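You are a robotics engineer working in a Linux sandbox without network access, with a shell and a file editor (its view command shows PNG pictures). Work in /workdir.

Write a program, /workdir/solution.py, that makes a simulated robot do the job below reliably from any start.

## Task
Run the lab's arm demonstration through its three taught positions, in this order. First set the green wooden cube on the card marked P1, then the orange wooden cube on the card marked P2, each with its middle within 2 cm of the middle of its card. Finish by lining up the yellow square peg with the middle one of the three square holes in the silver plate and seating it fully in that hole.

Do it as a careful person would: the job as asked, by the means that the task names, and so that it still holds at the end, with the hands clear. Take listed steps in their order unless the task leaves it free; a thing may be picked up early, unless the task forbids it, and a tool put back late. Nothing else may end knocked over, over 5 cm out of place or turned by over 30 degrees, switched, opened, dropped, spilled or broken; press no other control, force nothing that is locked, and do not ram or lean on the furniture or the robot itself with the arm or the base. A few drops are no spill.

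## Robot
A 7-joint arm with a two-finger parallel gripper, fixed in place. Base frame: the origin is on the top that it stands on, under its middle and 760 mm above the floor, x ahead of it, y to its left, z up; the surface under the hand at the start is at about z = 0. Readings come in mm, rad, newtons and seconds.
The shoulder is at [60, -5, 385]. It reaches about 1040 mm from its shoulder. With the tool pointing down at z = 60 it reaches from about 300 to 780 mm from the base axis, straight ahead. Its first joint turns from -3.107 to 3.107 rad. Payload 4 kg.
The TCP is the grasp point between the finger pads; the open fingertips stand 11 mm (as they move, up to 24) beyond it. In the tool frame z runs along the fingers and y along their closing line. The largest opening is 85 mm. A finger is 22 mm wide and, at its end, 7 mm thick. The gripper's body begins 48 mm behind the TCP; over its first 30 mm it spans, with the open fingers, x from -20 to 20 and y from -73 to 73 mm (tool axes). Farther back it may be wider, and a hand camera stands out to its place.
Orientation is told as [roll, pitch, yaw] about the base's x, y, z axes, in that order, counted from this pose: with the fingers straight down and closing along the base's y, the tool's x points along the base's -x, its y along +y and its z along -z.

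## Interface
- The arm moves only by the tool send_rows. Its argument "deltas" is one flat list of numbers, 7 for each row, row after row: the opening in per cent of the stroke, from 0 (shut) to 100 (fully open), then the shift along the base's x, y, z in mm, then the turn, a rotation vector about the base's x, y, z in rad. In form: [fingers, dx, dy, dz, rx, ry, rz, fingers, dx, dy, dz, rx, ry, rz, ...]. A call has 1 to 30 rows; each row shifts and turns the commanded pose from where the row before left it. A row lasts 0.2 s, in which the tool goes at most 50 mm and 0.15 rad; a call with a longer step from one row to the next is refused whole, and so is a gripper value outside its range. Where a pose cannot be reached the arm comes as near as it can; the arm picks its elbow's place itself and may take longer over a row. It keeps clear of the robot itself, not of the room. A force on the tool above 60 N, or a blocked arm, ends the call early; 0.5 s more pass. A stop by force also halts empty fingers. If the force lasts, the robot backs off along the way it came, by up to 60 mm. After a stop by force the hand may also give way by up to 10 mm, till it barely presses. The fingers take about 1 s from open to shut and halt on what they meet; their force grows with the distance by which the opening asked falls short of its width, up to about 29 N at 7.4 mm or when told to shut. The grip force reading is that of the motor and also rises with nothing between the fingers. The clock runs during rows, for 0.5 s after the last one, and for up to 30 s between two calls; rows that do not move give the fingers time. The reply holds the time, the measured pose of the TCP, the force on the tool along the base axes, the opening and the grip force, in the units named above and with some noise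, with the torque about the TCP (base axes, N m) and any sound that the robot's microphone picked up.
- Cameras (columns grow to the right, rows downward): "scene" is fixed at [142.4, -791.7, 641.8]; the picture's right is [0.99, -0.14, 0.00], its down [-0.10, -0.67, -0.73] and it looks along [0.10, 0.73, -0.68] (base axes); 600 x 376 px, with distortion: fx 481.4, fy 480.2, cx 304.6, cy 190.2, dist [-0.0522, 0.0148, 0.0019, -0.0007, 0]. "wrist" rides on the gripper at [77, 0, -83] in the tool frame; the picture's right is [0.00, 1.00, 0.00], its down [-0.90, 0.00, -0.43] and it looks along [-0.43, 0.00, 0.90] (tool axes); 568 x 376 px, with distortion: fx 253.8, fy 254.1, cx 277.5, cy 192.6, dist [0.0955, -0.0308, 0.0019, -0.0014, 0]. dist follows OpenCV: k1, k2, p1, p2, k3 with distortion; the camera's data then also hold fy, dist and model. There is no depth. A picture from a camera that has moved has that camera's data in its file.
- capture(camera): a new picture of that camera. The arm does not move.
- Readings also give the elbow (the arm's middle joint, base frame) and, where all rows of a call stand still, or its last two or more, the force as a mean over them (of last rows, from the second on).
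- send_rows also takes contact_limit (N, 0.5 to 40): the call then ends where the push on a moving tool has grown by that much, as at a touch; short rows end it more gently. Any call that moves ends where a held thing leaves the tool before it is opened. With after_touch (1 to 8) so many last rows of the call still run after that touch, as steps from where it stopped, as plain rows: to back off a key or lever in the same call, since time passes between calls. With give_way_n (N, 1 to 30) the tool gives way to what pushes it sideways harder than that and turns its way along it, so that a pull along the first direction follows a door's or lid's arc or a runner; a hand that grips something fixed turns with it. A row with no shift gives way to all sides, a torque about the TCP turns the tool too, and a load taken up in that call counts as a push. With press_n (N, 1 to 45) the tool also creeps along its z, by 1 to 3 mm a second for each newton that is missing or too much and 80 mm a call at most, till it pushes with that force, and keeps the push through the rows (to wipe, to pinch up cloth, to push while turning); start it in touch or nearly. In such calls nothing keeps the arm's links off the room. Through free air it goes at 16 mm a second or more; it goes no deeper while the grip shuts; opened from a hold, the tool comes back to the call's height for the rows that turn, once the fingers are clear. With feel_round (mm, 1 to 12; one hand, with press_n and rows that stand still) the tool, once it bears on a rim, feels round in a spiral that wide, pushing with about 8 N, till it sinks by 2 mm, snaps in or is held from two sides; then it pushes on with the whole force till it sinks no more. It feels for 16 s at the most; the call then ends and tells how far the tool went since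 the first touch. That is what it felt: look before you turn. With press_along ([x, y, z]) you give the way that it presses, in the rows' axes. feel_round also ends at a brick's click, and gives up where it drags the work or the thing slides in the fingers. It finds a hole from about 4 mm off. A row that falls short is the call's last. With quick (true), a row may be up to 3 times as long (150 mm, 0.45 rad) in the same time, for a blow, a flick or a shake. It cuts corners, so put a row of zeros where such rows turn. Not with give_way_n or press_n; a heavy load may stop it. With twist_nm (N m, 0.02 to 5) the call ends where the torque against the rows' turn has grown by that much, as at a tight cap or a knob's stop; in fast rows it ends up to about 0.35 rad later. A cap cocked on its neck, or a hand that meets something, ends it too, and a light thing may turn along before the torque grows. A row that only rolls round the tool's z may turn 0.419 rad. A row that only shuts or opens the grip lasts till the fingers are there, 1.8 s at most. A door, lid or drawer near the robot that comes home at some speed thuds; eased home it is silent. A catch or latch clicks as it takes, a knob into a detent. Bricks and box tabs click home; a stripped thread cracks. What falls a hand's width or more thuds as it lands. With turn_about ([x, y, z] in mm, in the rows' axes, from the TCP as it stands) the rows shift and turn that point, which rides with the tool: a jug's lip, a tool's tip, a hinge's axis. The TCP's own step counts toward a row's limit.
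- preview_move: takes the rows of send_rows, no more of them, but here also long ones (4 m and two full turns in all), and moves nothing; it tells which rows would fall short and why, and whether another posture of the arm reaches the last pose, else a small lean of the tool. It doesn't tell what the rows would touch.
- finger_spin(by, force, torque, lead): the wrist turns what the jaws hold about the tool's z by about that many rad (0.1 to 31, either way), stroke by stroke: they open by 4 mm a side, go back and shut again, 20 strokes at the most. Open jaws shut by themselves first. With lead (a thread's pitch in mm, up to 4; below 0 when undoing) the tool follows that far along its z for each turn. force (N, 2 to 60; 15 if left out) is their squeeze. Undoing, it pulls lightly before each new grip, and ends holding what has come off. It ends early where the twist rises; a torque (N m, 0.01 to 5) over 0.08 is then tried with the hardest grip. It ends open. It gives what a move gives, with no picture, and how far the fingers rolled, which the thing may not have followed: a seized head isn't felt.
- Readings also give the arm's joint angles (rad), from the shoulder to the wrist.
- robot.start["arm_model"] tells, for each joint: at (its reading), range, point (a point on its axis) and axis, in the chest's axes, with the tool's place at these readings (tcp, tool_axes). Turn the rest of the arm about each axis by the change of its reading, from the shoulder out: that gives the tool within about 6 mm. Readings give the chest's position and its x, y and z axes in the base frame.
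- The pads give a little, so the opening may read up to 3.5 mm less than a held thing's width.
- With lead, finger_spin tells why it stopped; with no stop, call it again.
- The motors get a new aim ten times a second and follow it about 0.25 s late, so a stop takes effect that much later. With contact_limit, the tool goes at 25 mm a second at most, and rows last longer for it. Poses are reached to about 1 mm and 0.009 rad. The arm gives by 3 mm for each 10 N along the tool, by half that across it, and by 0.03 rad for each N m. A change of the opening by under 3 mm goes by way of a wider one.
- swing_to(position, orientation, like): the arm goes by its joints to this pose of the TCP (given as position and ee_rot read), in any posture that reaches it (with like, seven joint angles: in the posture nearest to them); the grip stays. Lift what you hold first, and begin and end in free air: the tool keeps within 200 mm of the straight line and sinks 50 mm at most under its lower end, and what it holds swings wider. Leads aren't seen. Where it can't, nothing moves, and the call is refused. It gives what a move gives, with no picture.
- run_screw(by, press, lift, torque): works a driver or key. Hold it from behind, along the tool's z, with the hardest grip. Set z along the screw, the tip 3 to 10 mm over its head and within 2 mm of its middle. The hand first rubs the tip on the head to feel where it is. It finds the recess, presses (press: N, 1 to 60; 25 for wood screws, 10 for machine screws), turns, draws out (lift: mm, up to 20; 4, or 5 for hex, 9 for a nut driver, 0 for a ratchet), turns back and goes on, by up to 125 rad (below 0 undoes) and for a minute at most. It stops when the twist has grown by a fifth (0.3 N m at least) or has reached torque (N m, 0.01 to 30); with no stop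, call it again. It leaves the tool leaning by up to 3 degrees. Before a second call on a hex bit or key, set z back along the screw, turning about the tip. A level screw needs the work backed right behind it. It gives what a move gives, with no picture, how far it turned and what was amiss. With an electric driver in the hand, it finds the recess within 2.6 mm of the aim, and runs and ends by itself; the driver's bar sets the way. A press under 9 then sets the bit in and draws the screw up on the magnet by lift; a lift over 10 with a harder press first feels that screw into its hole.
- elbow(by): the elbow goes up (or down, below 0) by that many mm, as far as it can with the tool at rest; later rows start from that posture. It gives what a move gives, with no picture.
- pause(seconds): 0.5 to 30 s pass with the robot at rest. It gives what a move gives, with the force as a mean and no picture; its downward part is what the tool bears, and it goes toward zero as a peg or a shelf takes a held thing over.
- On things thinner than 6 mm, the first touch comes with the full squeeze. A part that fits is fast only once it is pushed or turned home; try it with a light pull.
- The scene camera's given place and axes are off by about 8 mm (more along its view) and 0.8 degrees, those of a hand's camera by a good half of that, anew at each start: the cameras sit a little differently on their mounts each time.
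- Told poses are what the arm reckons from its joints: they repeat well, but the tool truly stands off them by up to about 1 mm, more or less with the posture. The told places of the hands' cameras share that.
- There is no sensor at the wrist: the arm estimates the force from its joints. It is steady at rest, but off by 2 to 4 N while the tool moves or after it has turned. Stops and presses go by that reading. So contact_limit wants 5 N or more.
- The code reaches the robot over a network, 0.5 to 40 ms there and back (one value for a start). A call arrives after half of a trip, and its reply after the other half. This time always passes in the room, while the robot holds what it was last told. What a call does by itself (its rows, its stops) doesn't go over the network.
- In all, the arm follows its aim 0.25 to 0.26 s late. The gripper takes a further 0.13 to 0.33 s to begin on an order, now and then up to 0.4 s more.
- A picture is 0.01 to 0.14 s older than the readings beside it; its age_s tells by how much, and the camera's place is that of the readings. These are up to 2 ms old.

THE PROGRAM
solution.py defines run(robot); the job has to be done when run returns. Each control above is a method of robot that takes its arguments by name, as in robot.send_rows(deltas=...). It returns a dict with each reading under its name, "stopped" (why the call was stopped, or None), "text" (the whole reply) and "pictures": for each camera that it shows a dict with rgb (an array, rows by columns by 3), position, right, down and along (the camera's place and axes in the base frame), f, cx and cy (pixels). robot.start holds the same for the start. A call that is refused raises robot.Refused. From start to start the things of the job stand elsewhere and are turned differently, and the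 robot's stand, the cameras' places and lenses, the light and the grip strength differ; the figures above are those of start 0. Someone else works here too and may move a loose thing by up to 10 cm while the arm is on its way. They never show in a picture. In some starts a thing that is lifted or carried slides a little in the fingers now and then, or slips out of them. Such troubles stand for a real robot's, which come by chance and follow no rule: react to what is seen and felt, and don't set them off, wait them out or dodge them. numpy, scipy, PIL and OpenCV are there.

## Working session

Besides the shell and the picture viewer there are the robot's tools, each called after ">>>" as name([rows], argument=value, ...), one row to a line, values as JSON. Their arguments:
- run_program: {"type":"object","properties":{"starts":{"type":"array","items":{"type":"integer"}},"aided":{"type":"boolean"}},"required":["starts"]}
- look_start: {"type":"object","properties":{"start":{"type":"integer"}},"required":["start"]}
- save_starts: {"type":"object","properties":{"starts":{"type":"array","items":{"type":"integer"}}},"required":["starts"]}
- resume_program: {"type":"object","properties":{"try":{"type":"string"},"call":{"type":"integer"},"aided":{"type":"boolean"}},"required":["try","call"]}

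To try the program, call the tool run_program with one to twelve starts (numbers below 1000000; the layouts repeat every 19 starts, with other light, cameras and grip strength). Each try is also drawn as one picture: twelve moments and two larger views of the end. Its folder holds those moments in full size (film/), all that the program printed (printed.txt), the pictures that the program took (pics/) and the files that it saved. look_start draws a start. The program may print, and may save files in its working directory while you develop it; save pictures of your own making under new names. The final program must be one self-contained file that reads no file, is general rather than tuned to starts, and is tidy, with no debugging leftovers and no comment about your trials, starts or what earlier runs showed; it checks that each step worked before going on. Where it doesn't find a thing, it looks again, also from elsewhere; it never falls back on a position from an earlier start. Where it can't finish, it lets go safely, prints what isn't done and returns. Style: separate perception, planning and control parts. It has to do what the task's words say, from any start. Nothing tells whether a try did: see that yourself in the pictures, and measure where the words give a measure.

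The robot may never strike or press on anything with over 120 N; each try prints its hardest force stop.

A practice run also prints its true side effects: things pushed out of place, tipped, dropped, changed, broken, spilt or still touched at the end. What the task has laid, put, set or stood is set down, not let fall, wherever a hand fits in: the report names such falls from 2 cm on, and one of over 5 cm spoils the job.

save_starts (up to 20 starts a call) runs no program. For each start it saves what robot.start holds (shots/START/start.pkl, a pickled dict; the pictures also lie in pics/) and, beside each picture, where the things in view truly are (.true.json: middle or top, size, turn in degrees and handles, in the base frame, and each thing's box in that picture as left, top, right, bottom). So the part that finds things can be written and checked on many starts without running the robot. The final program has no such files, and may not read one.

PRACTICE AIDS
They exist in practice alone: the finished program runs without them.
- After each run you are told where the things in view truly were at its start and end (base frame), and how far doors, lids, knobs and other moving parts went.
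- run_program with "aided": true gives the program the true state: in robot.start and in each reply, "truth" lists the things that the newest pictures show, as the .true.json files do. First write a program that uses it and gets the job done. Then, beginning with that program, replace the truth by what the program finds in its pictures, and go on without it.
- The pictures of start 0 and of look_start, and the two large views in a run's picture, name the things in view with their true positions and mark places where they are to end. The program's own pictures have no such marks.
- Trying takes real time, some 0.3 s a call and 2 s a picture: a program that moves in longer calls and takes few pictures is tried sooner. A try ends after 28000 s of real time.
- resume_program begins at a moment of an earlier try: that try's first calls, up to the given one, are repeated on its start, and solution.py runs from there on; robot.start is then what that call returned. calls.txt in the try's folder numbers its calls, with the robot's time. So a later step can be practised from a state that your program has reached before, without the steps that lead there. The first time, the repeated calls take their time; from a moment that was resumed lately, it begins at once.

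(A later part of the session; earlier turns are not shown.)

```bash
cd /workdir; ls; wc -l src/*; cat src/p0_head.py src/p1_geometry.py
```

```text
dev
pics
runs
shots
solution.py
src
start0
   43 src/p0_head.py
  133 src/p1_geometry.py
  493 src/p2_perception.py
  322 src/p3_planning.py
  122 src/p4_control.py
  218 src/p5_task.py
 1331 total
"""Arm demonstration: green cube on card P1, orange cube on card P2, yellow peg in the middle hole.

Lengths are in mm and angles in rad, in the robot's base frame, where the table top is z = 0.
The parts of this file are geometry, perception, planning, control and the task itself.
"""
import itertools
from dataclasses import dataclass, replace
from functools import cached_property, lru_cache

import cv2
import numpy as np
from scipy import ndimage
from scipy.optimize import least_squares
from scipy.spatial.transform import Rotation

GREEN, ORANGE, YELLOW = "green cube", "orange cube", "yellow peg"
PLATE = "silver plate"

# The loose wooden blocks: the range of hue in degrees, and the size when standing.
BLOCKS = {
    GREEN: ((110, 160), (40, 40, 40)),
    ORANGE: ((13, 34), (40, 40, 40)),
    YELLOW: ((34, 66), (30, 30, 75)),
    "red peg": ((-15, 12), (24, 24, 75)),
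    "blue peg": ((200, 245), (36, 36, 75)),
}
EDGE_ROUNDING = 1.9

# The cards: a dark square frame round lettering, given as pen strokes from the card's middle.
CARD_FRAME = 33.5
LETTER_P = [[(-15, -9), (-15, 8.7), (-6, 8.7), (-2.5, 7), (-1.5, 4), (-2.5, 1), (-6, -1), (-15, -1)]]
CARD_STROKES = {
    "P1": LETTER_P + [[(4.5, 6), (10.5, 9), (10.5, -8.5)], [(4.5, -8.5), (16, -8.5)]],
    "P2": LETTER_P + [[(4.5, 5.5), (6, 8.3), (10, 9.3), (13.5, 8.3), (15, 5), (13, 1), (6, -5), (4.5, -8.5),
                       (16, -8.5)]],
}

# The plate, from its middle: four dark screws, and three holes as (place along it, width).
PLATE_SIZE = (180, 80, 28)
PLATE_SCREWS = (82, 31, 28.6)
PLATE_HOLES = ((-58, 24.5), (-4, 30.5), (56, 36.5))
HOLE_FLOOR = 6.0


# ---------------------------------------------------------------------------------------------
# Geometry
# ---------------------------------------------------------------------------------------------

UP = np.array([0.0, 0.0, 1.0])
TOOL_DOWN = np.diag([-1.0, 1.0, -1.0])
CORNERS = np.array(list(itertools.product((-1.0, 1.0), repeat=3)))
QUADRANTS = np.array([(1.0, 1.0), (-1.0, 1.0), (-1.0, -1.0), (1.0, -1.0)])


def wrap(angle, period=2 * np.pi):
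    return (angle + period / 2) % period - period / 2


def level(angle):
    """The horizontal unit vector at this angle."""
    return np.array([np.cos(angle), np.sin(angle), 0.0])


def about_z(angle):
    c, s = np.cos(angle), np.sin(angle)
    return np.array([[c, -s, 0.0], [s, c, 0.0], [0.0, 0.0, 1.0]])


def about_y(angle):
    c, s = np.cos(angle), np.sin(angle)
    return np.array([[c, 0.0, s], [0.0, 1.0, 0.0], [-s, 0.0, c]])


def flat_distance(a, b):
    return float(np.hypot(a[0] - b[0], a[1] - b[1]))


def rectangle(spot, half_x, half_y, z):
    """The four corners of a level rectangle at spot = (x, y, yaw)."""
    corners = np.c_[QUADRANTS * (half_x, half_y), np.full(4, z)]
    return corners @ about_z(spot[2]).T + (spot[0], spot[1], 0.0)


@dataclass(frozen=True, eq=False)
class Pose:
    """A tool pose with a level closing line. The hand camera looks toward the heading, which is
    never wrapped, and the fingers lean that way by the pitch."""
    position: np.ndarray
    heading: float
    pitch: float = 0.0

    @cached_property
    def axes(self):
        return about_z(self.heading) @ about_y(-self.pitch) @ TOOL_DOWN

    def shifted(self, shift):
        return replace(self, position=self.position + shift)

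    def backed_off(self, distance):
        return self.shifted(-distance * self.axes[:, 2])

    def at_height(self, z):
        return self.shifted((z - self.position[2]) * UP)

    def toward(self, other, part):
        return Pose(self.position + part * (other.position - self.position),
                    self.heading + part * (other.heading - self.heading),
                    self.pitch + part * (other.pitch - self.pitch))

    def turn_to(self, other):
        return float(np.hypot(other.heading - self.heading, other.pitch - self.pitch))


@dataclass(frozen=True, eq=False)
class Box:
    centre: np.ndarray
    axes: np.ndarray
    half: np.ndarray

    @staticmethod
    def resting(spot, size, floor=0.0):
        return Box(np.array([spot[0], spot[1], floor + size[2] / 2]), about_z(spot[2]), np.array(size) / 2)

    @staticmethod
    def spanning(*ranges):
        ranges = np.array(ranges, float)
        return Box(ranges.mean(axis=1), np.eye(3), np.abs(ranges[:, 1] - ranges[:, 0]) / 2)

    @property
    def corners(self):
        return self.centre + (CORNERS * self.half) @ self.axes.T

    @property
    def yaw(self):
        return float(np.arctan2(self.axes[1, 0], self.axes[0, 0]))

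    @property
    def bottom(self):
        return float(self.centre[2] - np.abs(self.axes[2]) @ self.half)

    @property
    def top(self):
        return float(self.centre[2] + np.abs(self.axes[2]) @ self.half)

    def grown(self, margin):
        return replace(self, half=self.half + margin)

    def seen_from(self, position, axes):
        """This box in the frame that has the given position and axes."""
        return Box((self.centre - position) @ axes, axes.T @ self.axes, self.half)

    def carried_by(self, position, axes):
        """This box, given in the frame that has the given position and axes, in the base frame."""
        return Box(position + axes @ self.centre, axes @ self.axes, self.half)


def stack(boxes):
    return tuple(np.array([getattr(box, field) for box in boxes]) for field in ("centre", "axes", "half"))


def gaps(first, second):
    """The gap between each pair from two stacks of boxes, by separating axes; below 0 they overlap."""
    (centre_a, axes_a, half_a), (centre_b, axes_b, half_b) = first, second
    a, b = half_a[:, None, :, None], half_b[None, :, None, :]
    turn = axes_a.transpose(0, 2, 1)[:, None] @ axes_b[None]
    shift = ((centre_b[None] - centre_a[:, None]) @ axes_a)[..., None]
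    size = np.abs(turn)
    faces_a = np.abs(shift[..., 0]) - a[..., 0] - (size * b).sum(axis=3)
    faces_b = np.abs((shift * turn).sum(axis=2)) - b[:, :, 0] - (size * a).sum(axis=2)
    i, j = [1, 2, 0], [2, 0, 1]
    edges = (np.abs(shift[:, :, j] * turn[:, :, i] - shift[:, :, i] * turn[:, :, j])
             - a[:, :, i] * size[:, :, j] - a[:, :, j] * size[:, :, i]
             - b[..., i] * size[..., j] - b[..., j] * size[..., i])
    edges = np.where(size < 0.99, edges / np.sqrt(np.maximum(1 - size ** 2, 0.01)), -np.inf)
    return np.maximum(np.maximum(faces_a, faces_b).max(axis=2), edges.max(axis=(2, 3)))
```

```bash
cd /workdir; cat src/p2_perception.py
```

```text
# ---------------------------------------------------------------------------------------------
# Perception
# ---------------------------------------------------------------------------------------------

class View:
    """A picture with its camera model. The mount is the camera's offset from its told place:
    a shift and a rotation vector, both in the camera's own axes."""

    def __init__(self, picture, mount=np.zeros(6)):
        self.picture = picture
        told = np.array([picture["right"], picture["down"], picture["along"]], float)
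        self.position = np.array(picture["position"], float) + mount[:3] @ told
        self.axes = Rotation.from_rotvec(mount[3:]).as_matrix() @ told
        self.focal = np.array([picture["f"], picture.get("fy", picture["f"])])
        self.middle = np.array([picture["cx"], picture["cy"]])
        self.distortion = np.array(picture.get("dist", np.zeros(5)), float)
        self.shape = picture["rgb"].shape[:2]

    @cached_property
    def rgb(self):
        """The picture, scaled so that the grey table is about 1 in each channel."""
        image = cv2.GaussianBlur(self.picture["rgb"].astype(np.float32), (0, 0), 0.6)
        pixels = image[::4, ::4].reshape(-1, 3) + 1
        pixels = pixels[pixels.mean(axis=1) >= np.percentile(pixels.mean(axis=1), 45)]
        brightness = pixels.mean(axis=1, keepdims=True)
        return image / (np.median(pixels / brightness, axis=0) * np.median(brightness))

    @cached_property
    def hsv(self):
        return cv2.cvtColor(self.rgb, cv2.COLOR_RGB2HSV)

    @cached_property
    def grey(self):
        return self.rgb.mean(axis=2)

    @cached_property
    def coloured(self):
        return (self.hsv[..., 1] > 0.28) & (self.hsv[..., 2] > 0.15)

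    @cached_property
    def covered(self):
        """Pixels of dark or coloured things, any of which may hide a part of a block."""
        return cv2.dilate((self.coloured | (self.grey < 0.42)).astype(np.uint8), np.ones((3, 3))) > 0

    def pinhole(self, points):
        """Where the points fall in an ideal picture of focal length 1."""
        local = (points - self.position) @ self.axes.T
        return local[..., :2] / np.maximum(local[..., 2:], 1e-3)

    def project(self, points):
        x, y = np.moveaxis(np.clip(self.pinhole(points), -1.6, 1.6), -1, 0)
        k1, k2, p1, p2, k3 = self.distortion
        r2 = x * x + y * y
        gain = 1 + r2 * (k1 + r2 * (k2 + r2 * k3))
        bent = np.stack([x * gain + 2 * p1 * x * y + p2 * (r2 + 2 * x * x),
                         y * gain + p1 * (r2 + 2 * y * y) + 2 * p2 * x * y], axis=-1)
        return bent * self.focal + self.middle

    def undistort(self, pixels):
        bent = (np.reshape(pixels, (-1, 1, 2)) - self.middle) / self.focal
        return cv2.undistortPoints(bent, np.eye(3), self.distortion).reshape(-1, 2)

    def on_plane(self, pixels, z):
        """Where the pixels' rays meet the level plane at this height (far away, if they never do)."""
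        ideal = self.undistort(pixels)
        rays = np.c_[ideal, np.ones(len(ideal))] @ self.axes
        return self.position + rays * (z - self.position[2]) / np.minimum(rays[:, 2:], -1e-3)

    def pixel_size(self, point):
        return float(np.linalg.norm(point - self.position) / self.focal[0])

    def sample(self, image, pixels):
        """The image at these pixels; NaN outside it."""
        return cv2.remap(image, pixels.astype(np.float32), None, cv2.INTER_LINEAR, borderValue=(np.nan,) * 3)

    def from_above(self, spot, z, xs, ys):
        """The grey picture as it falls on a level grid at spot = (x, y, yaw); rows follow ys."""
        x, y = np.meshgrid(xs, ys)
        points = (spot[0], spot[1], z) + x[..., None] * level(spot[2]) + y[..., None] * level(spot[2] + np.pi / 2)
        return self.sample(self.grey, self.project(points))

    def silhouette(self, box):
        """The mask of a box in this picture, and its whole area in pixels."""
        hull = cv2.convexHull(self.project(box.corners).astype(np.float32))
        mask = np.zeros(self.shape, np.uint8)
        cv2.fillConvexPoly(mask, np.round(hull * 16).astype(np.int32), 1, shift=4)
        return mask > 0, max(cv2.contourArea(hull), 1.0)


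def grid(half, step):
    return np.arange(-round(half / step), round(half / step) + 1) * step


# Blocks: a box of the known size is fitted to the outline of each patch of the block's colour.

@dataclass(frozen=True, eq=False)
class Sighting:
    box: Box
    misfit: float  # between the patch's outline and the box's, in pixels
    shown: float  # the part of the box's silhouette that has the block's colour
    doubt: float  # how far off the box may be


class Patch:
    """A connected area of one colour, with its outline to a fraction of a pixel."""

    def __init__(self, view, mask, hue):
        self.view, self.mask = view, mask
        contours, _ = cv2.findContours(mask.astype(np.uint8), cv2.RETR_EXTERNAL, cv2.CHAIN_APPROX_NONE)
        contour = max(contours, key=len)[:, 0].astype(float)
        along = ndimage.gaussian_filter1d(contour, 2, axis=0, order=1, mode="wrap")
        outward = along[:, ::-1] * (-1, 1) / np.maximum(np.linalg.norm(along, axis=1, keepdims=True), 1e-6)
        steps = np.arange(-3, 4.6, 0.5)
        pixels = contour[:, None] + steps[:, None] * outward[:, None]
        tint = np.cos(np.radians(hue - np.array([0, 120, 240])))
        profile = np.nan_to_num(view.sample(view.rgb, pixels)) @ tint
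        inside, outside = profile[:, :3].mean(axis=1), profile[:, -3:].mean(axis=1)
        share = (profile - outside[:, None]) / np.maximum(inside - outside, 1e-3)[:, None]
        edge = steps[0] - 0.25 + 0.5 * np.clip(2 * share - 0.5, 0, 1).sum(axis=1)
        beyond = view.sample(view.covered.astype(np.float32), pixels[:, -2:])
        self.free = (beyond < 0.5).all(axis=1)
        self.outline = view.undistort(contour + np.where(self.free, edge, 0)[:, None] * outward)

    def misses(self, box):
        """How far each outline point lies outside the box's silhouette, in pixels. Where the
        block may go on behind something else, lying inside is no miss."""
        corners = self.view.pinhole(box.grown(-EDGE_ROUNDING).corners)
        order = cv2.convexHull(corners.astype(np.float32), returnPoints=False)[:, 0]
        hull = corners[order]
        sides = np.roll(hull, -1, axis=0) - hull
        lengths = np.maximum(np.linalg.norm(sides, axis=1), 1e-9)
        offsets = self.outline[:, None] - hull
        across = (offsets[..., 0] * sides[:, 1] - offsets[..., 1] * sides[:, 0]) / lengths
        along = np.clip((offsets * sides).sum(axis=2) / lengths ** 2, 0, 1)
        outside = np.linalg.norm(offsets - along[..., None] * sides, axis=2).min(axis=1)
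        depth = (box.centre - self.view.position) @ self.view.axes[2]
        beyond = np.where(across.max(axis=1) > 0, outside, across.max(axis=1)) - EDGE_ROUNDING / max(depth, 1)
        beyond *= self.view.focal[0]
        return np.where(self.free, beyond, np.maximum(beyond, 0))

    def fit(self, make_box, guesses, scales, pull=0.02):
        """The best box among those that make_box gives, searched for from each guess."""
        def solve(guess):
            return least_squares(lambda x: np.r_[self.misses(make_box(guess + x * scales)), pull * x],
                                 np.zeros(len(guess)), loss="soft_l1", f_scale=0.5, ftol=1e-4, max_nfev=30)
        guess, best = min(((guess, solve(guess)) for guess in guesses), key=lambda pair: pair[1].cost)
        return make_box(guess + best.x * scales)

    def judge(self, box):
        """The sighting of this box, or None if the patch does not look like it."""
        silhouette, area = self.view.silhouette(box)
        shown = min((silhouette & self.mask).sum() / area, 1.0)
        bare = (silhouette & ~self.view.covered).sum() / area
        misses = np.abs(self.misses(box))
        if shown < 0.3 or bare > 0.2 or self.free.mean() < 0.25:
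            return None
        misfit = float(max(np.percentile(misses[self.free], 75), np.percentile(misses, 90) / 2))
        pixel = self.view.pixel_size(box.centre)
        if misfit > max(0.8, 1.0 / pixel):
            return None
        return Sighting(box, misfit, shown, pixel * (0.5 + misfit) / (shown * self.free.mean()) ** 2)


def find_patches(view, name):
    low, high = BLOCKS[name][0]
    hue, reach = (high + low) / 2, (high - low) / 2
    mask = view.coloured & (np.abs(wrap(view.hsv[..., 0] - hue, 360)) < reach)
    mask = cv2.morphologyEx(mask.astype(np.uint8), cv2.MORPH_OPEN, np.ones((3, 3)))
    count, labels, stats, _ = cv2.connectedComponentsWithStats(mask)
    areas = stats[:, cv2.CC_STAT_AREA]
    return [Patch(view, labels == label, hue) for label in range(1, count) if areas[label] >= 60]


def find_block(view, name, floors=(0.0,)):
    """All sightings of a block that stands or lies on one of these floors."""
    size = BLOCKS[name][1]
    sightings = []
    for patch in find_patches(view, name):
        rows, columns = np.nonzero(patch.mask)
        options = []
        for stance, floor in itertools.product({size, size[::-1]}, floors):
            middle = view.on_plane([columns.mean(), rows.mean()], floor + stance[2] / 2)[0]
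            filled = len(rows) * view.pixel_size(middle) ** 2 / (size[0] * size[2])
            if np.hypot(*middle[:2]) > 1000 or not 0.3 < filled < 8:
                continue
            yaws = np.arange(0, np.pi / 2 if stance[0] == stance[1] else np.pi, np.pi / 6)
            box = patch.fit(lambda spot: Box.resting(spot, stance, floor),
                            [np.r_[middle[:2], yaw] for yaw in yaws], np.array([1, 1, 0.03]))
            options.append(patch.judge(box))
        options = [option for option in options if option]
        if options:
            sightings.append(min(options, key=lambda option: option.misfit / option.shown
                                 * (1 if is_standing(option.box) else 1.6)))
    return sightings


def is_standing(box):
    return box.top - box.bottom > 2 * box.half.max() - 5


def find_held(view, name, position, axes, hold):
    """A block's box in the tool frame, starting from the expected one, or None if it does not show."""
    def make_box(x):
        return Box(hold.centre + x[:3], about_z(x[4]) @ about_y(x[3]) @ hold.axes, hold.half).carried_by(position, axes)

    expected, _ = view.silhouette(make_box(np.zeros(5)))
    patches = [patch for patch in find_patches(view, name) if (patch.mask & expected).any()]
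    if not patches:
        return None
    patch = max(patches, key=lambda patch: (patch.mask & expected).sum())
    guesses = [np.array([0, 0, 0, tilt, 0.0]) for tilt in (0, -0.2, 0.2)]
    sighting = patch.judge(patch.fit(make_box, guesses, np.array([1, 0.3, 1, 0.02, 0.003]), pull=0.1))
    return sighting and sighting.box.seen_from(position, axes)


def find_peg_top(view, hole):
    """The height of the top of the yellow peg if it stands in the hole, else None."""
    side, _, length = BLOCKS[YELLOW][1]

    def make_box(x):
        return Box.resting(hole + (x[0], x[1], 0), (side, side, x[2] - PLATE_SIZE[2] + 1), PLATE_SIZE[2] - 1)

    for patch in find_patches(view, YELLOW):
        sighting = patch.judge(patch.fit(make_box, [np.array([0, 0, length + 10.0])], np.array([0.1, 0.1, 1]), pull=0.05))
        if sighting and flat_distance(sighting.box.centre, hole) < 4:
            return sighting.box.top
    return None


# Fixtures: the cards and the plate are found by their dark markings, seen from above.

def markings(image, step):
    """How much darker than its surroundings each point of a view from above is."""
    valid = ~np.isnan(image)
    image = np.log(np.where(valid, image, 0.0) + 0.1).astype(np.float32)
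    width = int(12 / step) // 2 * 2 + 1
    dark = cv2.morphologyEx(image, cv2.MORPH_BLACKHAT, np.ones((width, width), np.uint8))
    return np.minimum(dark, 0.8) * valid


@lru_cache(maxsize=None)
def pattern(name, yaw, step, any_way_round):
    """The markings of a fixture as they should look from above, and the area that they lie in."""
    half = 100 if name == PLATE else 50
    fine = 0.5
    axis = grid(half, step)
    canvas = np.zeros((2, len(grid(axis[-1], fine)), len(grid(axis[-1], fine))), np.float32)

    def place(points):
        return np.round((np.array(points) @ about_z(yaw)[:2, :2].T + axis[-1]) / fine).astype(np.int32)

    def draw(points, width, weight, closed=False):
        cv2.polylines(canvas[0], [place(points)], closed, weight, int(width / fine))

    if name == PLATE:
        for along, width in PLATE_HOLES:
            cv2.fillConvexPoly(canvas[0], place(QUADRANTS * width / 2 + (along, 0)), 0.15)
            draw(QUADRANTS * (width / 2 - 2) + (along, 0), 4, 0.35, closed=True)
        for screw in QUADRANTS * PLATE_SCREWS[:2]:
            draw([screw, screw], 8, 1.0)
        cv2.fillConvexPoly(canvas[1], place(QUADRANTS * PLATE_SIZE[:2] / 2), 1.0)
    else:
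        draw(QUADRANTS * CARD_FRAME, 2.5, 0.8, closed=True)
        for stroke in CARD_STROKES[name]:
            draw(stroke, 3.5, 1.0)
        cv2.fillConvexPoly(canvas[1], place(QUADRANTS * (CARD_FRAME + 3.5)), 1.0)
    picks = np.round((axis + axis[-1]) / fine).astype(int)
    ink, area = (cv2.GaussianBlur(layer, (0, 0), 0.7 * step / fine)[np.ix_(picks, picks)] for layer in canvas)
    area = (area > 0.5).astype(np.float32)
    if any_way_round:
        ink = sum(np.rot90(ink, k) for k in range(0, 4, 2 if name == PLATE else 1))
    ink = (ink - ink[area > 0].mean()) * area
    return ink / np.linalg.norm(ink), area


def correlate(marks, ink, area):
    """The correlation of a pattern with the markings, for each place of its middle."""
    total, squares = (cv2.filter2D(layer, -1, area) for layer in (marks, marks ** 2))
    spread = np.maximum(squares - total ** 2 / area.sum(), 0) + area.sum() * 0.02 ** 2
    return cv2.filter2D(marks, -1, ink) / np.sqrt(spread)


def match_map(view, name, around, reach, yaws, step, any_way_round=False):
    """For each place within reach of a point: its (x, y), the fixture's best score there, and that yaw."""
    axis = grid(reach + (100 if name == PLATE else 50), step)
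    image = view.from_above((*around[:2], 0), PLATE_SIZE[2] if name == PLATE else 0, axis, axis)
    marks = cv2.GaussianBlur(markings(image, step), (0, 0), 0.7)
    inside = np.abs(axis) <= reach
    patterns = [pattern(name, round(float(wrap(yaw)), 3), step, any_way_round) for yaw in yaws]
    scores = np.array([correlate(marks, *pair)[np.ix_(inside, inside)].ravel() for pair in patterns])
    places = np.stack(np.meshgrid(axis[inside], axis[inside]), axis=-1).reshape(-1, 2) + around[:2]
    return places, scores.max(axis=0), np.asarray(yaws)[scores.argmax(axis=0)]


def find_fixtures(view, names, around, reach):
    """The spots (x, y, yaw) of those of these look-alike fixtures that show within reach of a point."""
    period, least = (np.pi, 0.45) if names == (PLATE,) else (np.pi / 2, 0.65)
    places, scores, yaws = match_map(view, names[0], around, reach, np.arange(0, period, np.pi / 36), 2.5, True)
    found = {}
    for _ in range(len(names) + 1):
        best = scores.argmax()
        if scores[best] < least / 2:
            break
        turns = (yaws[best] + np.arange(0, 6, period)[:, None] + np.radians([-3, -1, 1, 3])).ravel()
        readings = []
        for name in names:
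            near, score, yaw = match_map(view, name, places[best], 4, turns, 1.0)
            readings.append((score.max(), name, np.r_[near[score.argmax()], yaw[score.argmax()]]))
        score, name, spot = max(readings, key=lambda reading: reading[0])
        if score > found.get(name, (least,))[0]:
            found[name] = score, spot
        scores[np.linalg.norm(places - places[best], axis=1) < 55] = 0
    return {name: spot for name, (_, spot) in found.items()}


def locate_screw(view, guess, reach):
    """The middle of the dark round screw head near a point, or None."""
    axis = grid(reach, 0.5)
    image = view.from_above((*guess[:2], 0), guess[2], axis, axis)
    if np.isnan(image).any():
        return None
    darkness = ndimage.gaussian_filter(image, 12) - ndimage.gaussian_filter(image, 4)
    row, column = np.unravel_index(darkness.argmax(), image.shape)
    middle = guess + (axis[column], axis[row], 0)
    axis = grid(7, 0.25)
    x, y = np.meshgrid(axis, axis)
    radius = np.hypot(x, y)
    for _ in range(2):
        image = view.from_above((*middle[:2], 0), middle[2], axis, axis)
        ring, head = image[(radius > 6) & (radius < 7)], np.median(image[radius < 2])
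        light = np.median(ring)
        if not (head < 0.65 * light and ring.std() < 0.15 * light):
            return None
        weight = np.clip(2 - 3 * (image - head) / (light - head), 0, 1) * (radius < 6)
        middle = middle + np.array([(x * weight).sum(), (y * weight).sum(), 0]) / weight.sum()
    return middle


def locate_frame(view, spot, reach):
    """The four corners of a card's dark frame near this spot, or None."""
    across, along = CARD_FRAME + grid(reach, 0.25), np.linspace(-24, 24, 13)
    sides = []
    for yaw in spot[2] + np.arange(4) * np.pi / 2:
        image = view.from_above((*spot[:2], yaw), 0, across, along)
        if np.isnan(image).any():
            return None
        ridge = ndimage.gaussian_filter1d(image, 4, axis=1, order=2)
        weight = np.clip(ridge - 0.6 * ridge.max(axis=1, keepdims=True), 0, None) + 1e-12
        offsets = weight @ across / weight.sum(axis=1)
        slope, offset = np.polyfit(along, offsets, 1)
        if np.std(offsets - slope * along - offset) > 0.5 or abs(slope) > 0.1:
            return None
        sides.append(np.r_[(level(yaw) - slope * level(yaw + np.pi / 2))[:2], offset])
    pairs = [np.array([sides[k], sides[(k + 1) % 4]]) for k in range(4)]
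    return np.array([np.r_[spot[:2] + np.linalg.solve(pair[:, :2], pair[:, 2]), 0] for pair in pairs])


def landmarks(name, spot):
    return rectangle(spot, *(PLATE_SCREWS if name == PLATE else (CARD_FRAME, CARD_FRAME, 0)))


def sight_landmarks(view, name, spot, reach):
    """The pixels of a fixture's four landmarks near this spot; NaN for those that do not show."""
    if name == PLATE:
        points = [locate_screw(view, screw, reach + 4) for screw in landmarks(name, spot)]
    else:
        points = locate_frame(view, spot, reach)
        points = [None] * 4 if points is None else points
    return np.array([(np.nan, np.nan) if point is None else view.project(point) for point in points])


def adjust(sights, mount, spots, free_spots=True):
    """The camera mount and the fixtures' spots that best explain sights of their landmarks,
    each given as (picture, fixture, pixels)."""
    names = sorted({name for _, name, _ in sights}) if free_spots else []
    usual = np.array([6, 6, 6, 0.01, 0.01, 0.01])

    def unpack(x):
        moved = {name: spots[name] + x[6 + 3 * k:9 + 3 * k] * (1, 1, 0.01) for k, name in enumerate(names)}
        return mount + x[:6] * usual, {**spots, **moved}

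    def errors(x):
        new_mount, new_spots = unpack(x)
        misses = [View(picture, new_mount).project(landmarks(name, new_spots[name])) - pixels
                  for picture, name, pixels in sights]
        return np.r_[np.nan_to_num(np.ravel(misses)), 0.2 * new_mount / usual, 1e-3 * x]

    return unpack(least_squares(errors, np.zeros(6 + 3 * len(names)), loss="soft_l1", f_scale=0.3).x)



class Bench:
    """What the pictures have shown so far: the cameras' mounts, the fixtures and the blocks."""

    def __init__(self):
        self.mounts = {"wrist": np.zeros(6), "scene": np.zeros(6)}
        self.spots = {}
        self.blocks = {}

    def view(self, camera, picture):
        return View(picture, self.mounts[camera])

    def missing_fixtures(self):
        return [name for name in (*CARD_STROKES, PLATE) if name not in self.spots]

    def note_fixtures(self, view, around, reach):
        for names in (tuple(CARD_STROKES), (PLATE,)):
            self.spots.update(find_fixtures(view, names, around, reach))

    def sights(self, camera, pictures, reach):
        sights = [(picture, name, sight_landmarks(self.view(camera, picture), name, spot, reach))
                  for picture in pictures for name, spot in self.spots.items()]
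        return [sight for sight in sights if not np.isnan(sight[2]).all()]

    def calibrate_wrist(self, pictures):
        """Find the hand camera's mount and the fixtures' spots together; tells whether enough showed."""
        sights = []
        for reach in (16, 6, 4):
            sights = self.sights("wrist", pictures, reach)
            if sights:
                self.mounts["wrist"], self.spots = adjust(sights, self.mounts["wrist"], self.spots)
        return len({id(picture) for picture, _, _ in sights}) >= 3 and len(sights) >= 5

    def calibrate_scene(self, picture):
        """Find the scene camera's mount from the fixtures' known spots."""
        told = self.view("scene", picture)
        sights = []
        for names in (tuple(CARD_STROKES), (PLATE,)):
            around = np.mean([self.spots[name] for name in names], axis=0)
            reach = 60 + max(flat_distance(self.spots[name], around) for name in names)
            for name, spot in find_fixtures(told, names, around, reach).items():
                if flat_distance(spot, self.spots[name]) < 60:
                    spot[2] = self.spots[name][2] + wrap(spot[2] - self.spots[name][2], np.pi / 2)
                    sights.append((picture, name, told.project(landmarks(name, spot))))
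        if sights:
            self.mounts["scene"], _ = adjust(sights, self.mounts["scene"], self.spots, free_spots=False)

    def remeasure(self, view, name):
        """Correct a fixture's spot from a close picture; tells whether it showed there."""
        pixels = sight_landmarks(view, name, self.spots[name], 4)
        seen = ~np.isnan(pixels[:, 0])
        if seen.sum() < 2:
            return False
        expected = landmarks(name, self.spots[name])[seen]
        points = view.on_plane(pixels[seen], expected[0, 2])
        a, b = ((p - p.mean(axis=0))[:, :2] @ (1, 1j) for p in (expected, points))
        turn = np.angle(np.vdot(a, b))
        if np.abs(a * np.exp(1j * turn) - b).max() > 1.0:
            return False
        middle = points.mean(axis=0) + about_z(turn) @ (np.r_[self.spots[name][:2], 0] - expected.mean(axis=0))
        self.spots[name] = np.r_[middle[:2], self.spots[name][2] + turn]
        return True

    def note_blocks(self, view, slack=0.0, skip=()):
        """Bring the blocks' places up to date, given that this camera may be off by the slack.
        Returns the blocks that it showed."""
        seen = {}
        for name in BLOCKS:
            if name in skip:
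                continue
            known = self.blocks.get(name)
            floors = (0.0, known.box.bottom) if known and known.box.bottom > 1 else (0.0,)
            options = [replace(option, doubt=option.doubt + slack) for option in find_block(view, name, floors)]
            near = [option for option in options if known and flat_distance(option.box.centre, known.box.centre) < 45]
            clear = [option for option in options if option.shown > 0.7]
            if near:
                seen[name] = min(near, key=lambda option: option.doubt)
                moved = flat_distance(seen[name].box.centre, known.box.centre) > 2 * seen[name].doubt + 1
                if moved or seen[name].doubt < 1.3 * known.doubt:
                    self.blocks[name] = seen[name]
            elif clear:
                best = min(clear, key=lambda option: option.doubt)
                if not known or self.looks_bare(view, known.box) or flat_distance(best.box.centre, known.box.centre) < 140:
                    seen[name] = self.blocks[name] = best
        return seen

    @staticmethod
    def looks_bare(view, box):
        silhouette, area = view.silhouette(box)
        return (silhouette & ~view.covered).sum() > 0.6 * area

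    def hole(self):
        """The spot (x, y, yaw) of the plate's middle hole."""
        spot = self.spots[PLATE]
        return spot + PLATE_HOLES[1][0] * level(spot[2])

    def obstacles(self, but=()):
        boxes = {name: sighting.box.grown(min(sighting.doubt / 2, 5)) for name, sighting in self.blocks.items()}
        if PLATE in self.spots:
            boxes[PLATE] = Box.resting(self.spots[PLATE], PLATE_SIZE)
        return [box for name, box in boxes.items() if name not in but]
```

```bash
cd /workdir; cat src/p3_planning.py
```

```text
# ---------------------------------------------------------------------------------------------
# Planning
# ---------------------------------------------------------------------------------------------

STROKE = 85.0
FIRST_AXIS = np.array([60.0, 0.0, 0.0])
SHOULDER = np.array([60.0, 0.0, 385.0])
WRIST_BEHIND_TCP = 310.0
CAMERA_IN_TOOL = np.array([77.0, 0.0, -83.0])
MAST_BEARING = np.radians(125)
MAX_PITCH = np.radians(56)
APPROACH = 85.0
HOVER = 12.0

# The robot's own stand: its deck, the pedestal under it, the arm's column and the mast.
STAND = [Box.spanning((-92, 112), (-132, 212), (68, 102)),
         Box.spanning((-100, 100), (-100, 100), (0, 68)),
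         Box.spanning((10, 110), (-50, 50), (102, 440)),
         Box.spanning((-95, -15), (125, 205), (102, 1000))]


def fingertip(opening):
    """How far the fingertips stand beyond the TCP."""
    return 24 - 13 * (opening / STROKE) ** 2.4


@lru_cache(maxsize=None)
def hand_parts(opening):
    """The hand as boxes in the tool frame; the first four are the fingers."""
    tip, side = fingertip(opening), opening / 2
    fingers = [((-11, 11), (side, side + 8), (tip - 8, tip)),
               ((-11, 11), (side, side + 14), (tip - 38, tip - 6))]
    links = [((-14, 14), (side, side + 24), (tip - 44, tip - 38)),
             ((-15, 15), (side, side + 33), (tip - 58, tip - 44)),
             ((-20, 20), (0, 61 + opening / 7), (-95, tip - 58))]
    body = [((-38, 38), (-42, 42), (-350, -95)),
            ((36, 98), (-16, 16), (-122, -92)),
            ((66, 92), (-16, 16), (-92, -82)),
            ((-55, -30), (-21, 21), (-119, -81)),
            ((35, 80), (-49, 49), (-164, -139))]
    pairs = [(x, np.multiply(y, sign), z) for x, y, z in fingers + links for sign in (1, -1)]
    return tuple(Box.spanning(*ranges) for ranges in pairs + body)


def carried(parts, poses):
    """The stack of these tool-frame boxes at each of the poses."""
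    centres, axes, halves = stack(parts)
    turns, positions = np.array([pose.axes for pose in poses]), np.array([pose.position for pose in poses])
    return ((positions[:, None] + centres @ turns.transpose(0, 2, 1)).reshape(-1, 3),
            (turns[:, None] @ axes).reshape(-1, 3, 3), np.tile(halves, (len(poses), 1)))


def clearance(parts, poses, obstacles):
    """The least gap between the parts at any of the poses and the obstacles, up to 60."""
    moving, fixed = carried(parts, poses), stack(obstacles)
    local = np.einsum("nmi,mij->nmj", moving[0][:, None] - fixed[0], fixed[1])
    rough = np.linalg.norm(np.maximum(np.abs(local) - fixed[2], 0), axis=2) - np.linalg.norm(moving[2], axis=1)[:, None]
    least = 60.0
    for index in np.argsort(rough.min(axis=0)):
        close = rough[:, index] < least
        if close.any():
            least = min(least, gaps([field[close] for field in moving], stack([obstacles[index]])).min())
    return least


def lowest(parts, poses):
    centres, axes, halves = carried(parts, poses)
    return float((centres[:, 2] - (np.abs(axes[:, 2]) * halves).sum(axis=1)).min())


def polar(point):
    """A point's distance from the arm's first axis and its bearing, which never passes the mast."""
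    x, y = point[:2] - FIRST_AXIS[:2]
    return np.hypot(x, y), wrap(np.arctan2(y, x) - MAST_BEARING + np.pi) + MAST_BEARING - np.pi


def wrist_of(pose):
    return pose.position - WRIST_BEHIND_TCP * pose.axes[:, 2]


def twist_of(pose):
    """Roughly the last joint's angle: 0 when the hand camera looks toward the arm's first axis."""
    return pose.heading - polar(wrist_of(pose))[1] - np.pi


def posture_cost(pose):
    """How awkward a pose is for the arm; infinite if it is out of reach."""
    wrist = wrist_of(pose)
    stretch, twist = np.linalg.norm(wrist - SHOULDER), abs(twist_of(pose))
    if not 252 < stretch < 715 or polar(wrist)[0] < 170 or twist > np.pi + 0.7:
        return np.inf
    return max(275 - stretch, 0, stretch - 680) / 12 + 0.1 * twist + 1.5 * max(twist - 2.4, 0)


def windings(pose):
    """The same pose with each count of whole turns that the wrist may have."""
    turns = round(twist_of(pose) / (2 * np.pi))
    options = [replace(pose, heading=pose.heading + 2 * np.pi * (k - turns)) for k in (-1, 0, 1)]
    return [option for option in options if posture_cost(option) < np.inf]


def tightness(gap, ample):
    """The cost of passing something at this gap."""
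    return np.inf if gap < 1.5 else 6 * max(1 - gap / ample, 0) ** 2 + 8 / gap ** 2


def sweep(path, step=10.0):
    """Poses along a path, close enough together to check it."""
    poses = [path[0]]
    for start, end in zip(path, path[1:]):
        count = int(np.ceil((np.linalg.norm(end.position - start.position) + 100 * start.turn_to(end)) / step))
        poses += [start.toward(end, (k + 1) / count) for k in range(count)]
    return poses


def cheapest(options, extra_cost, count):
    """The best few of the (cost, option) pairs once a costly further term is added to each."""
    best = []
    for cost, option in sorted(options, key=lambda pair: pair[0]):
        if cost == np.inf or (len(best) == count and cost >= best[-1][0]):
            break
        total = cost + extra_cost(option)
        if total < np.inf:
            best = sorted(best + [(total, option)], key=lambda pair: pair[0])[:count]
    return best


def visit_cost(pose, opening, width, obstacles):
    """The cost of moving the open hand in to a pose and of having it shut to a width there."""
    poses = [pose.backed_off(distance) for distance in np.linspace(0, APPROACH, 7)]
    body = lowest(hand_parts(opening)[4:], [pose])
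    if body < 15 or max(map(posture_cost, poses)) == np.inf:
        return np.inf
    gap = min(clearance(hand_parts(opening), poses, obstacles), clearance(hand_parts(width), [pose], obstacles))
    return tightness(gap, 18) + max(70 - lowest(hand_parts(opening)[10:], [pose]), 0) / 15


@dataclass(frozen=True, eq=False)
class Grasp:
    pose: Pose
    opening: float
    width: float
    hold: Box  # the block in the tool frame


def upright_pitches(hold):
    """The pitches at which a held block stands upright."""
    ups = hold.axes.T[hold.half == hold.half.max()]
    pitches = [wrap(np.arctan2(up[0], up[2]), np.pi) for up in ups if abs(up[1]) < 0.5]
    return [pitch for pitch in pitches if abs(pitch) < MAX_PITCH]


def grasp_options(box, obstacles, count=1):
    """The best (cost, grasp) pairs for a block, for each heading and pitch that lets it be set upright."""
    width, height = 2 * box.half.min(), box.top - box.bottom
    results = []
    for quarter, pitch in itertools.product(range(4), np.radians(np.arange(-48, 49, 8))):
        heading = box.yaw + quarter * np.pi / 2
        if box.half[(quarter + 1) % 2] > width / 2:
            continue
        floor = box.bottom + fingertip(width) * np.cos(pitch) + 11 * abs(np.sin(pitch)) + 4
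        options = []
        for rise, aside, spare in itertools.product((0, 6), (0, -5, 5), (30, 18, 11)):
            z = max(floor, box.top - 17) + rise
            pads = max(box.centre[2], z - 4) if height > width else box.centre[2]
            ahead = aside - (z - pads) * np.tan(pitch)
            for pose in windings(Pose(np.r_[box.centre[:2], z] + ahead * level(heading), heading, pitch)):
                hold = box.seen_from(pose.position, pose.axes)
                if upright_pitches(hold) and hold.corners[:, 2].min() > -40:
                    cost = 2.5 * abs(pitch) + rise / 8 + abs(aside) / 6 + 120 / spare ** 2 + posture_cost(pose)
                    options.append((cost, Grasp(pose, width + spare, width, hold)))
        results += cheapest(options, lambda g: visit_cost(g.pose, g.opening, width, obstacles), count)
    return sorted(results, key=lambda pair: pair[0])


@dataclass(frozen=True, eq=False)
class Target:
    """Where a block is to stand: spot = (x, y, yaw), the floor's height and that of the rim round it."""
    spot: np.ndarray
    floor: float = 0.0
    rim: float = 0.0
    square: bool = False  # whether the block has to be lined up with the yaw
    leeway: float = 0.0

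    def hover(self, pose):
        return pose.shifted((self.rim - self.floor + HOVER) * UP)


def pose_over(target, hold, heading, pitch, shift=(0.0, 0.0)):
    """The tool pose with about this heading that stands the held block on the target."""
    if target.square:
        side = Pose(np.zeros(3), heading, pitch).axes @ hold.axes[:, np.abs(hold.axes[1]).argmax()]
        heading -= wrap(np.arctan2(side[1], side[0]) - target.spot[2], np.pi / 2)
    block = hold.carried_by(np.zeros(3), Pose(np.zeros(3), heading, pitch).axes)
    return Pose(np.r_[target.spot[:2] + shift - block.centre[:2], target.floor - block.bottom], heading, pitch)


def release_options(hold, target, obstacles, heading_now, count=4):
    """The best (cost, grasp) pairs for standing a held block on a target and letting go."""
    width = 2 * hold.half.min()
    shifts = [(0, 0)] + [target.leeway * level(k * np.pi / 4)[:2] for k in range(8) if target.leeway]
    options = []
    pitches = [pitch for pitch in upright_pitches(hold) if abs(pitch) < 0.45 or not target.square]
    for pitch, turn, shift, spare in itertools.product(
            pitches, range(0, 360, 90 if target.square else 15), shifts, (24, 10)):
        for pose in windings(pose_over(target, hold, target.spot[2] + np.radians(turn), pitch, shift)):
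            cost = (posture_cost(pose) + 0.15 * abs(pose.heading - heading_now) + 0.4 * (turn % 90 > 0)
                    + np.hypot(*shift) / 4 + 5 / spare + 1.5 * (target.square and turn % 180 == 0))
            options.append((cost, Grasp(pose, width + spare, width, hold)))

    def extra_cost(release):
        landing = [target.hover(release.pose)] + [release.pose] * (not target.rim)
        return (tightness(clearance([hold], landing, obstacles), 10)
                + visit_cost(release.pose, release.opening, width, obstacles))

    return cheapest(options, extra_cost, count)


def arc(start, end, bulge):
    """Poses that lead round the arm's first axis from one pose to another, bulging outward."""
    (r0, a0), (r1, a1) = polar(start.position), polar(end.position)
    poses = [start]
    for part in np.arange(1, 7) / 7:
        ground = FIRST_AXIS + (r0 + part * (r1 - r0) + bulge * np.sin(np.pi * part)) * level(a0 + part * (a1 - a0))
        pose = start.toward(end, part)
        poses.append(replace(pose, position=ground + pose.position[2] * UP))
    return poses + [end]


def route_options(start, goal, opening, obstacles, hold=None, count=2):
    """The best (cost, path) pairs that rise from one pose, travel and sink to another.
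    The empty hand travels above everything; a load goes as low as is clear."""
    parts = hand_parts(opening) + ((hold,) if hold else ())
    low, high = sorted((start.position[2], goal.position[2]))
    if hold:
        base = goal.position[2] + max(18 - lowest([hold], sweep([start.at_height(goal.position[2]), goal], 30)), 0)
        levels = [(rise / 25, base + rise, base + rise) for rise in (0, 20, 45, 80, 110)]
    else:
        levels = [(0, max(start.position[2], 150), max(goal.position[2], 150))]
        levels += [(1 + rise / 50, max(high, 150) + rise, max(high, 150) + rise) for rise in (0, 50)]
    outward = -np.sign(start.pitch) * level(start.heading)
    options = []
    for (cost, first, last), bulge, back in itertools.product(levels, (0, 40, -40, 85, -85, 140), (0, 45)):
        lead = [start.shifted(8 * UP), start.shifted(8 * UP + back * outward)] if back else [start]
        if abs(start.pitch) > 0.1 or not back:
            travel = arc(lead[-1].at_height(first), goal.at_height(last), bulge)
            options.append((cost + abs(bulge) / 100 + back / 100, ([start] + lead, travel)))
    at_ends = min(clearance(parts, [start], obstacles) - 0.5, 1.5)

    def extra_cost(option):
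        lead, travel = option
        ends = sweep(lead + travel[:1]) + sweep([travel[-1], goal])
        poses = sweep(travel)
        if max(map(posture_cost, ends + poses)) == np.inf or clearance(parts, ends, obstacles) < at_ends:
            return np.inf
        return tightness(clearance(parts, poses, obstacles), 22 if hold else 40)

    return [(cost, lead + travel + [goal]) for cost, (lead, travel) in cheapest(options, extra_cost, count)]


def viewpoints(point, distance, twist, obstacles, count=4):
    """The best poses from which the hand camera sees a point, with the wrist twisted about so."""
    options = []
    for turn, pitch, aim in itertools.product((0, -0.4, 0.4, -0.8, 0.8), np.arange(-3, 4) * 0.2, (0.25, 0.1, 0.42)):
        heading = polar(point)[1] + np.pi + twist + turn
        axes = Pose(point, heading, pitch).axes
        camera = point - distance * axes @ (-np.sin(aim), 0, np.cos(aim))
        pose = Pose(camera - axes @ CAMERA_IN_TOOL, heading, pitch)
        options.append((abs(turn) + 2 * abs(pitch) + 2 * abs(aim - 0.25) + posture_cost(pose), pose))

    def extra_cost(pose):
        height = lowest(hand_parts(STROKE), [pose])
        return tightness(min(clearance(hand_parts(STROKE), [pose], obstacles), height - 70), 30)

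    return [pose for _, pose in cheapest(options, extra_cost, count)]


def free_spots(near, obstacles, keep_free):
    """Bare spots on the table where the upright hand can reach, nearest to a point first."""
    points = [np.r_[near[:2], 0] + radius * level(angle)
              for radius in (0, 35, 70, 105, 140) for angle in np.arange(0, 6.2, np.pi / 4)[:8 if radius else 1]]
    probe = [Box.resting((0, 0, 0), (30, 30, 30))]
    rated = [(tightness(gaps(stack([replace(probe[0], centre=point + 15 * UP)]), stack(obstacles + keep_free)).min() - 15, 45)
              + flat_distance(point, near) / 100, point) for point in points if 290 < polar(point)[0] < 560]
    return [point for cost, point in sorted(rated, key=lambda pair: pair[0]) if cost < np.inf]


def is_near(pose, other):
    return np.linalg.norm(pose.position - other.position) < 25 and pose.turn_to(other) < 0.22


def carry_plans(start, hold, target, obstacles):
    """Ways to bring a held block to hover over a target, best first, as (path, release)."""
    plans = []
    for cost, release in release_options(hold, target, obstacles, start.heading):
        hover = target.hover(release.pose)
        if is_near(start, hover):
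            plans.append((cost - 1, [hover], release))
        else:
            plans += [(cost + more, path, release)
                      for more, path in route_options(start, hover, release.width, obstacles, hold)]
    return [plan[1:] for plan in sorted(plans, key=lambda plan: plan[0])]


def pick_plans(start, box, target, obstacles):
    """Ways to come to a block, with a grasp that also suits the target, best first, as
    (path to the stand-off pose, grasp, the way on to the target)."""
    def release_cost(grasp):
        options = release_options(grasp.hold, target, obstacles, grasp.pose.heading, 1)
        return options[0][0] if options else np.inf

    grasps = [(cost + 0.1 * start.turn_to(grasp.pose) + 0.7 * (not is_near(start, grasp.pose.backed_off(APPROACH))), grasp)
              for cost, grasp in grasp_options(box, obstacles)]
    for _, grasp in cheapest(grasps, release_cost, 12):
        stand_off = grasp.pose.backed_off(APPROACH)
        routes = [(0, [stand_off])] if is_near(start, stand_off) else route_options(
            start, stand_off, STROKE, obstacles + [box], count=1)
        for (_, path), (onward, release) in itertools.product(
                routes, carry_plans(grasp.pose, grasp.hold, target, obstacles)[:2] if routes else []):
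            yield path, grasp, onward + [release.pose]
```

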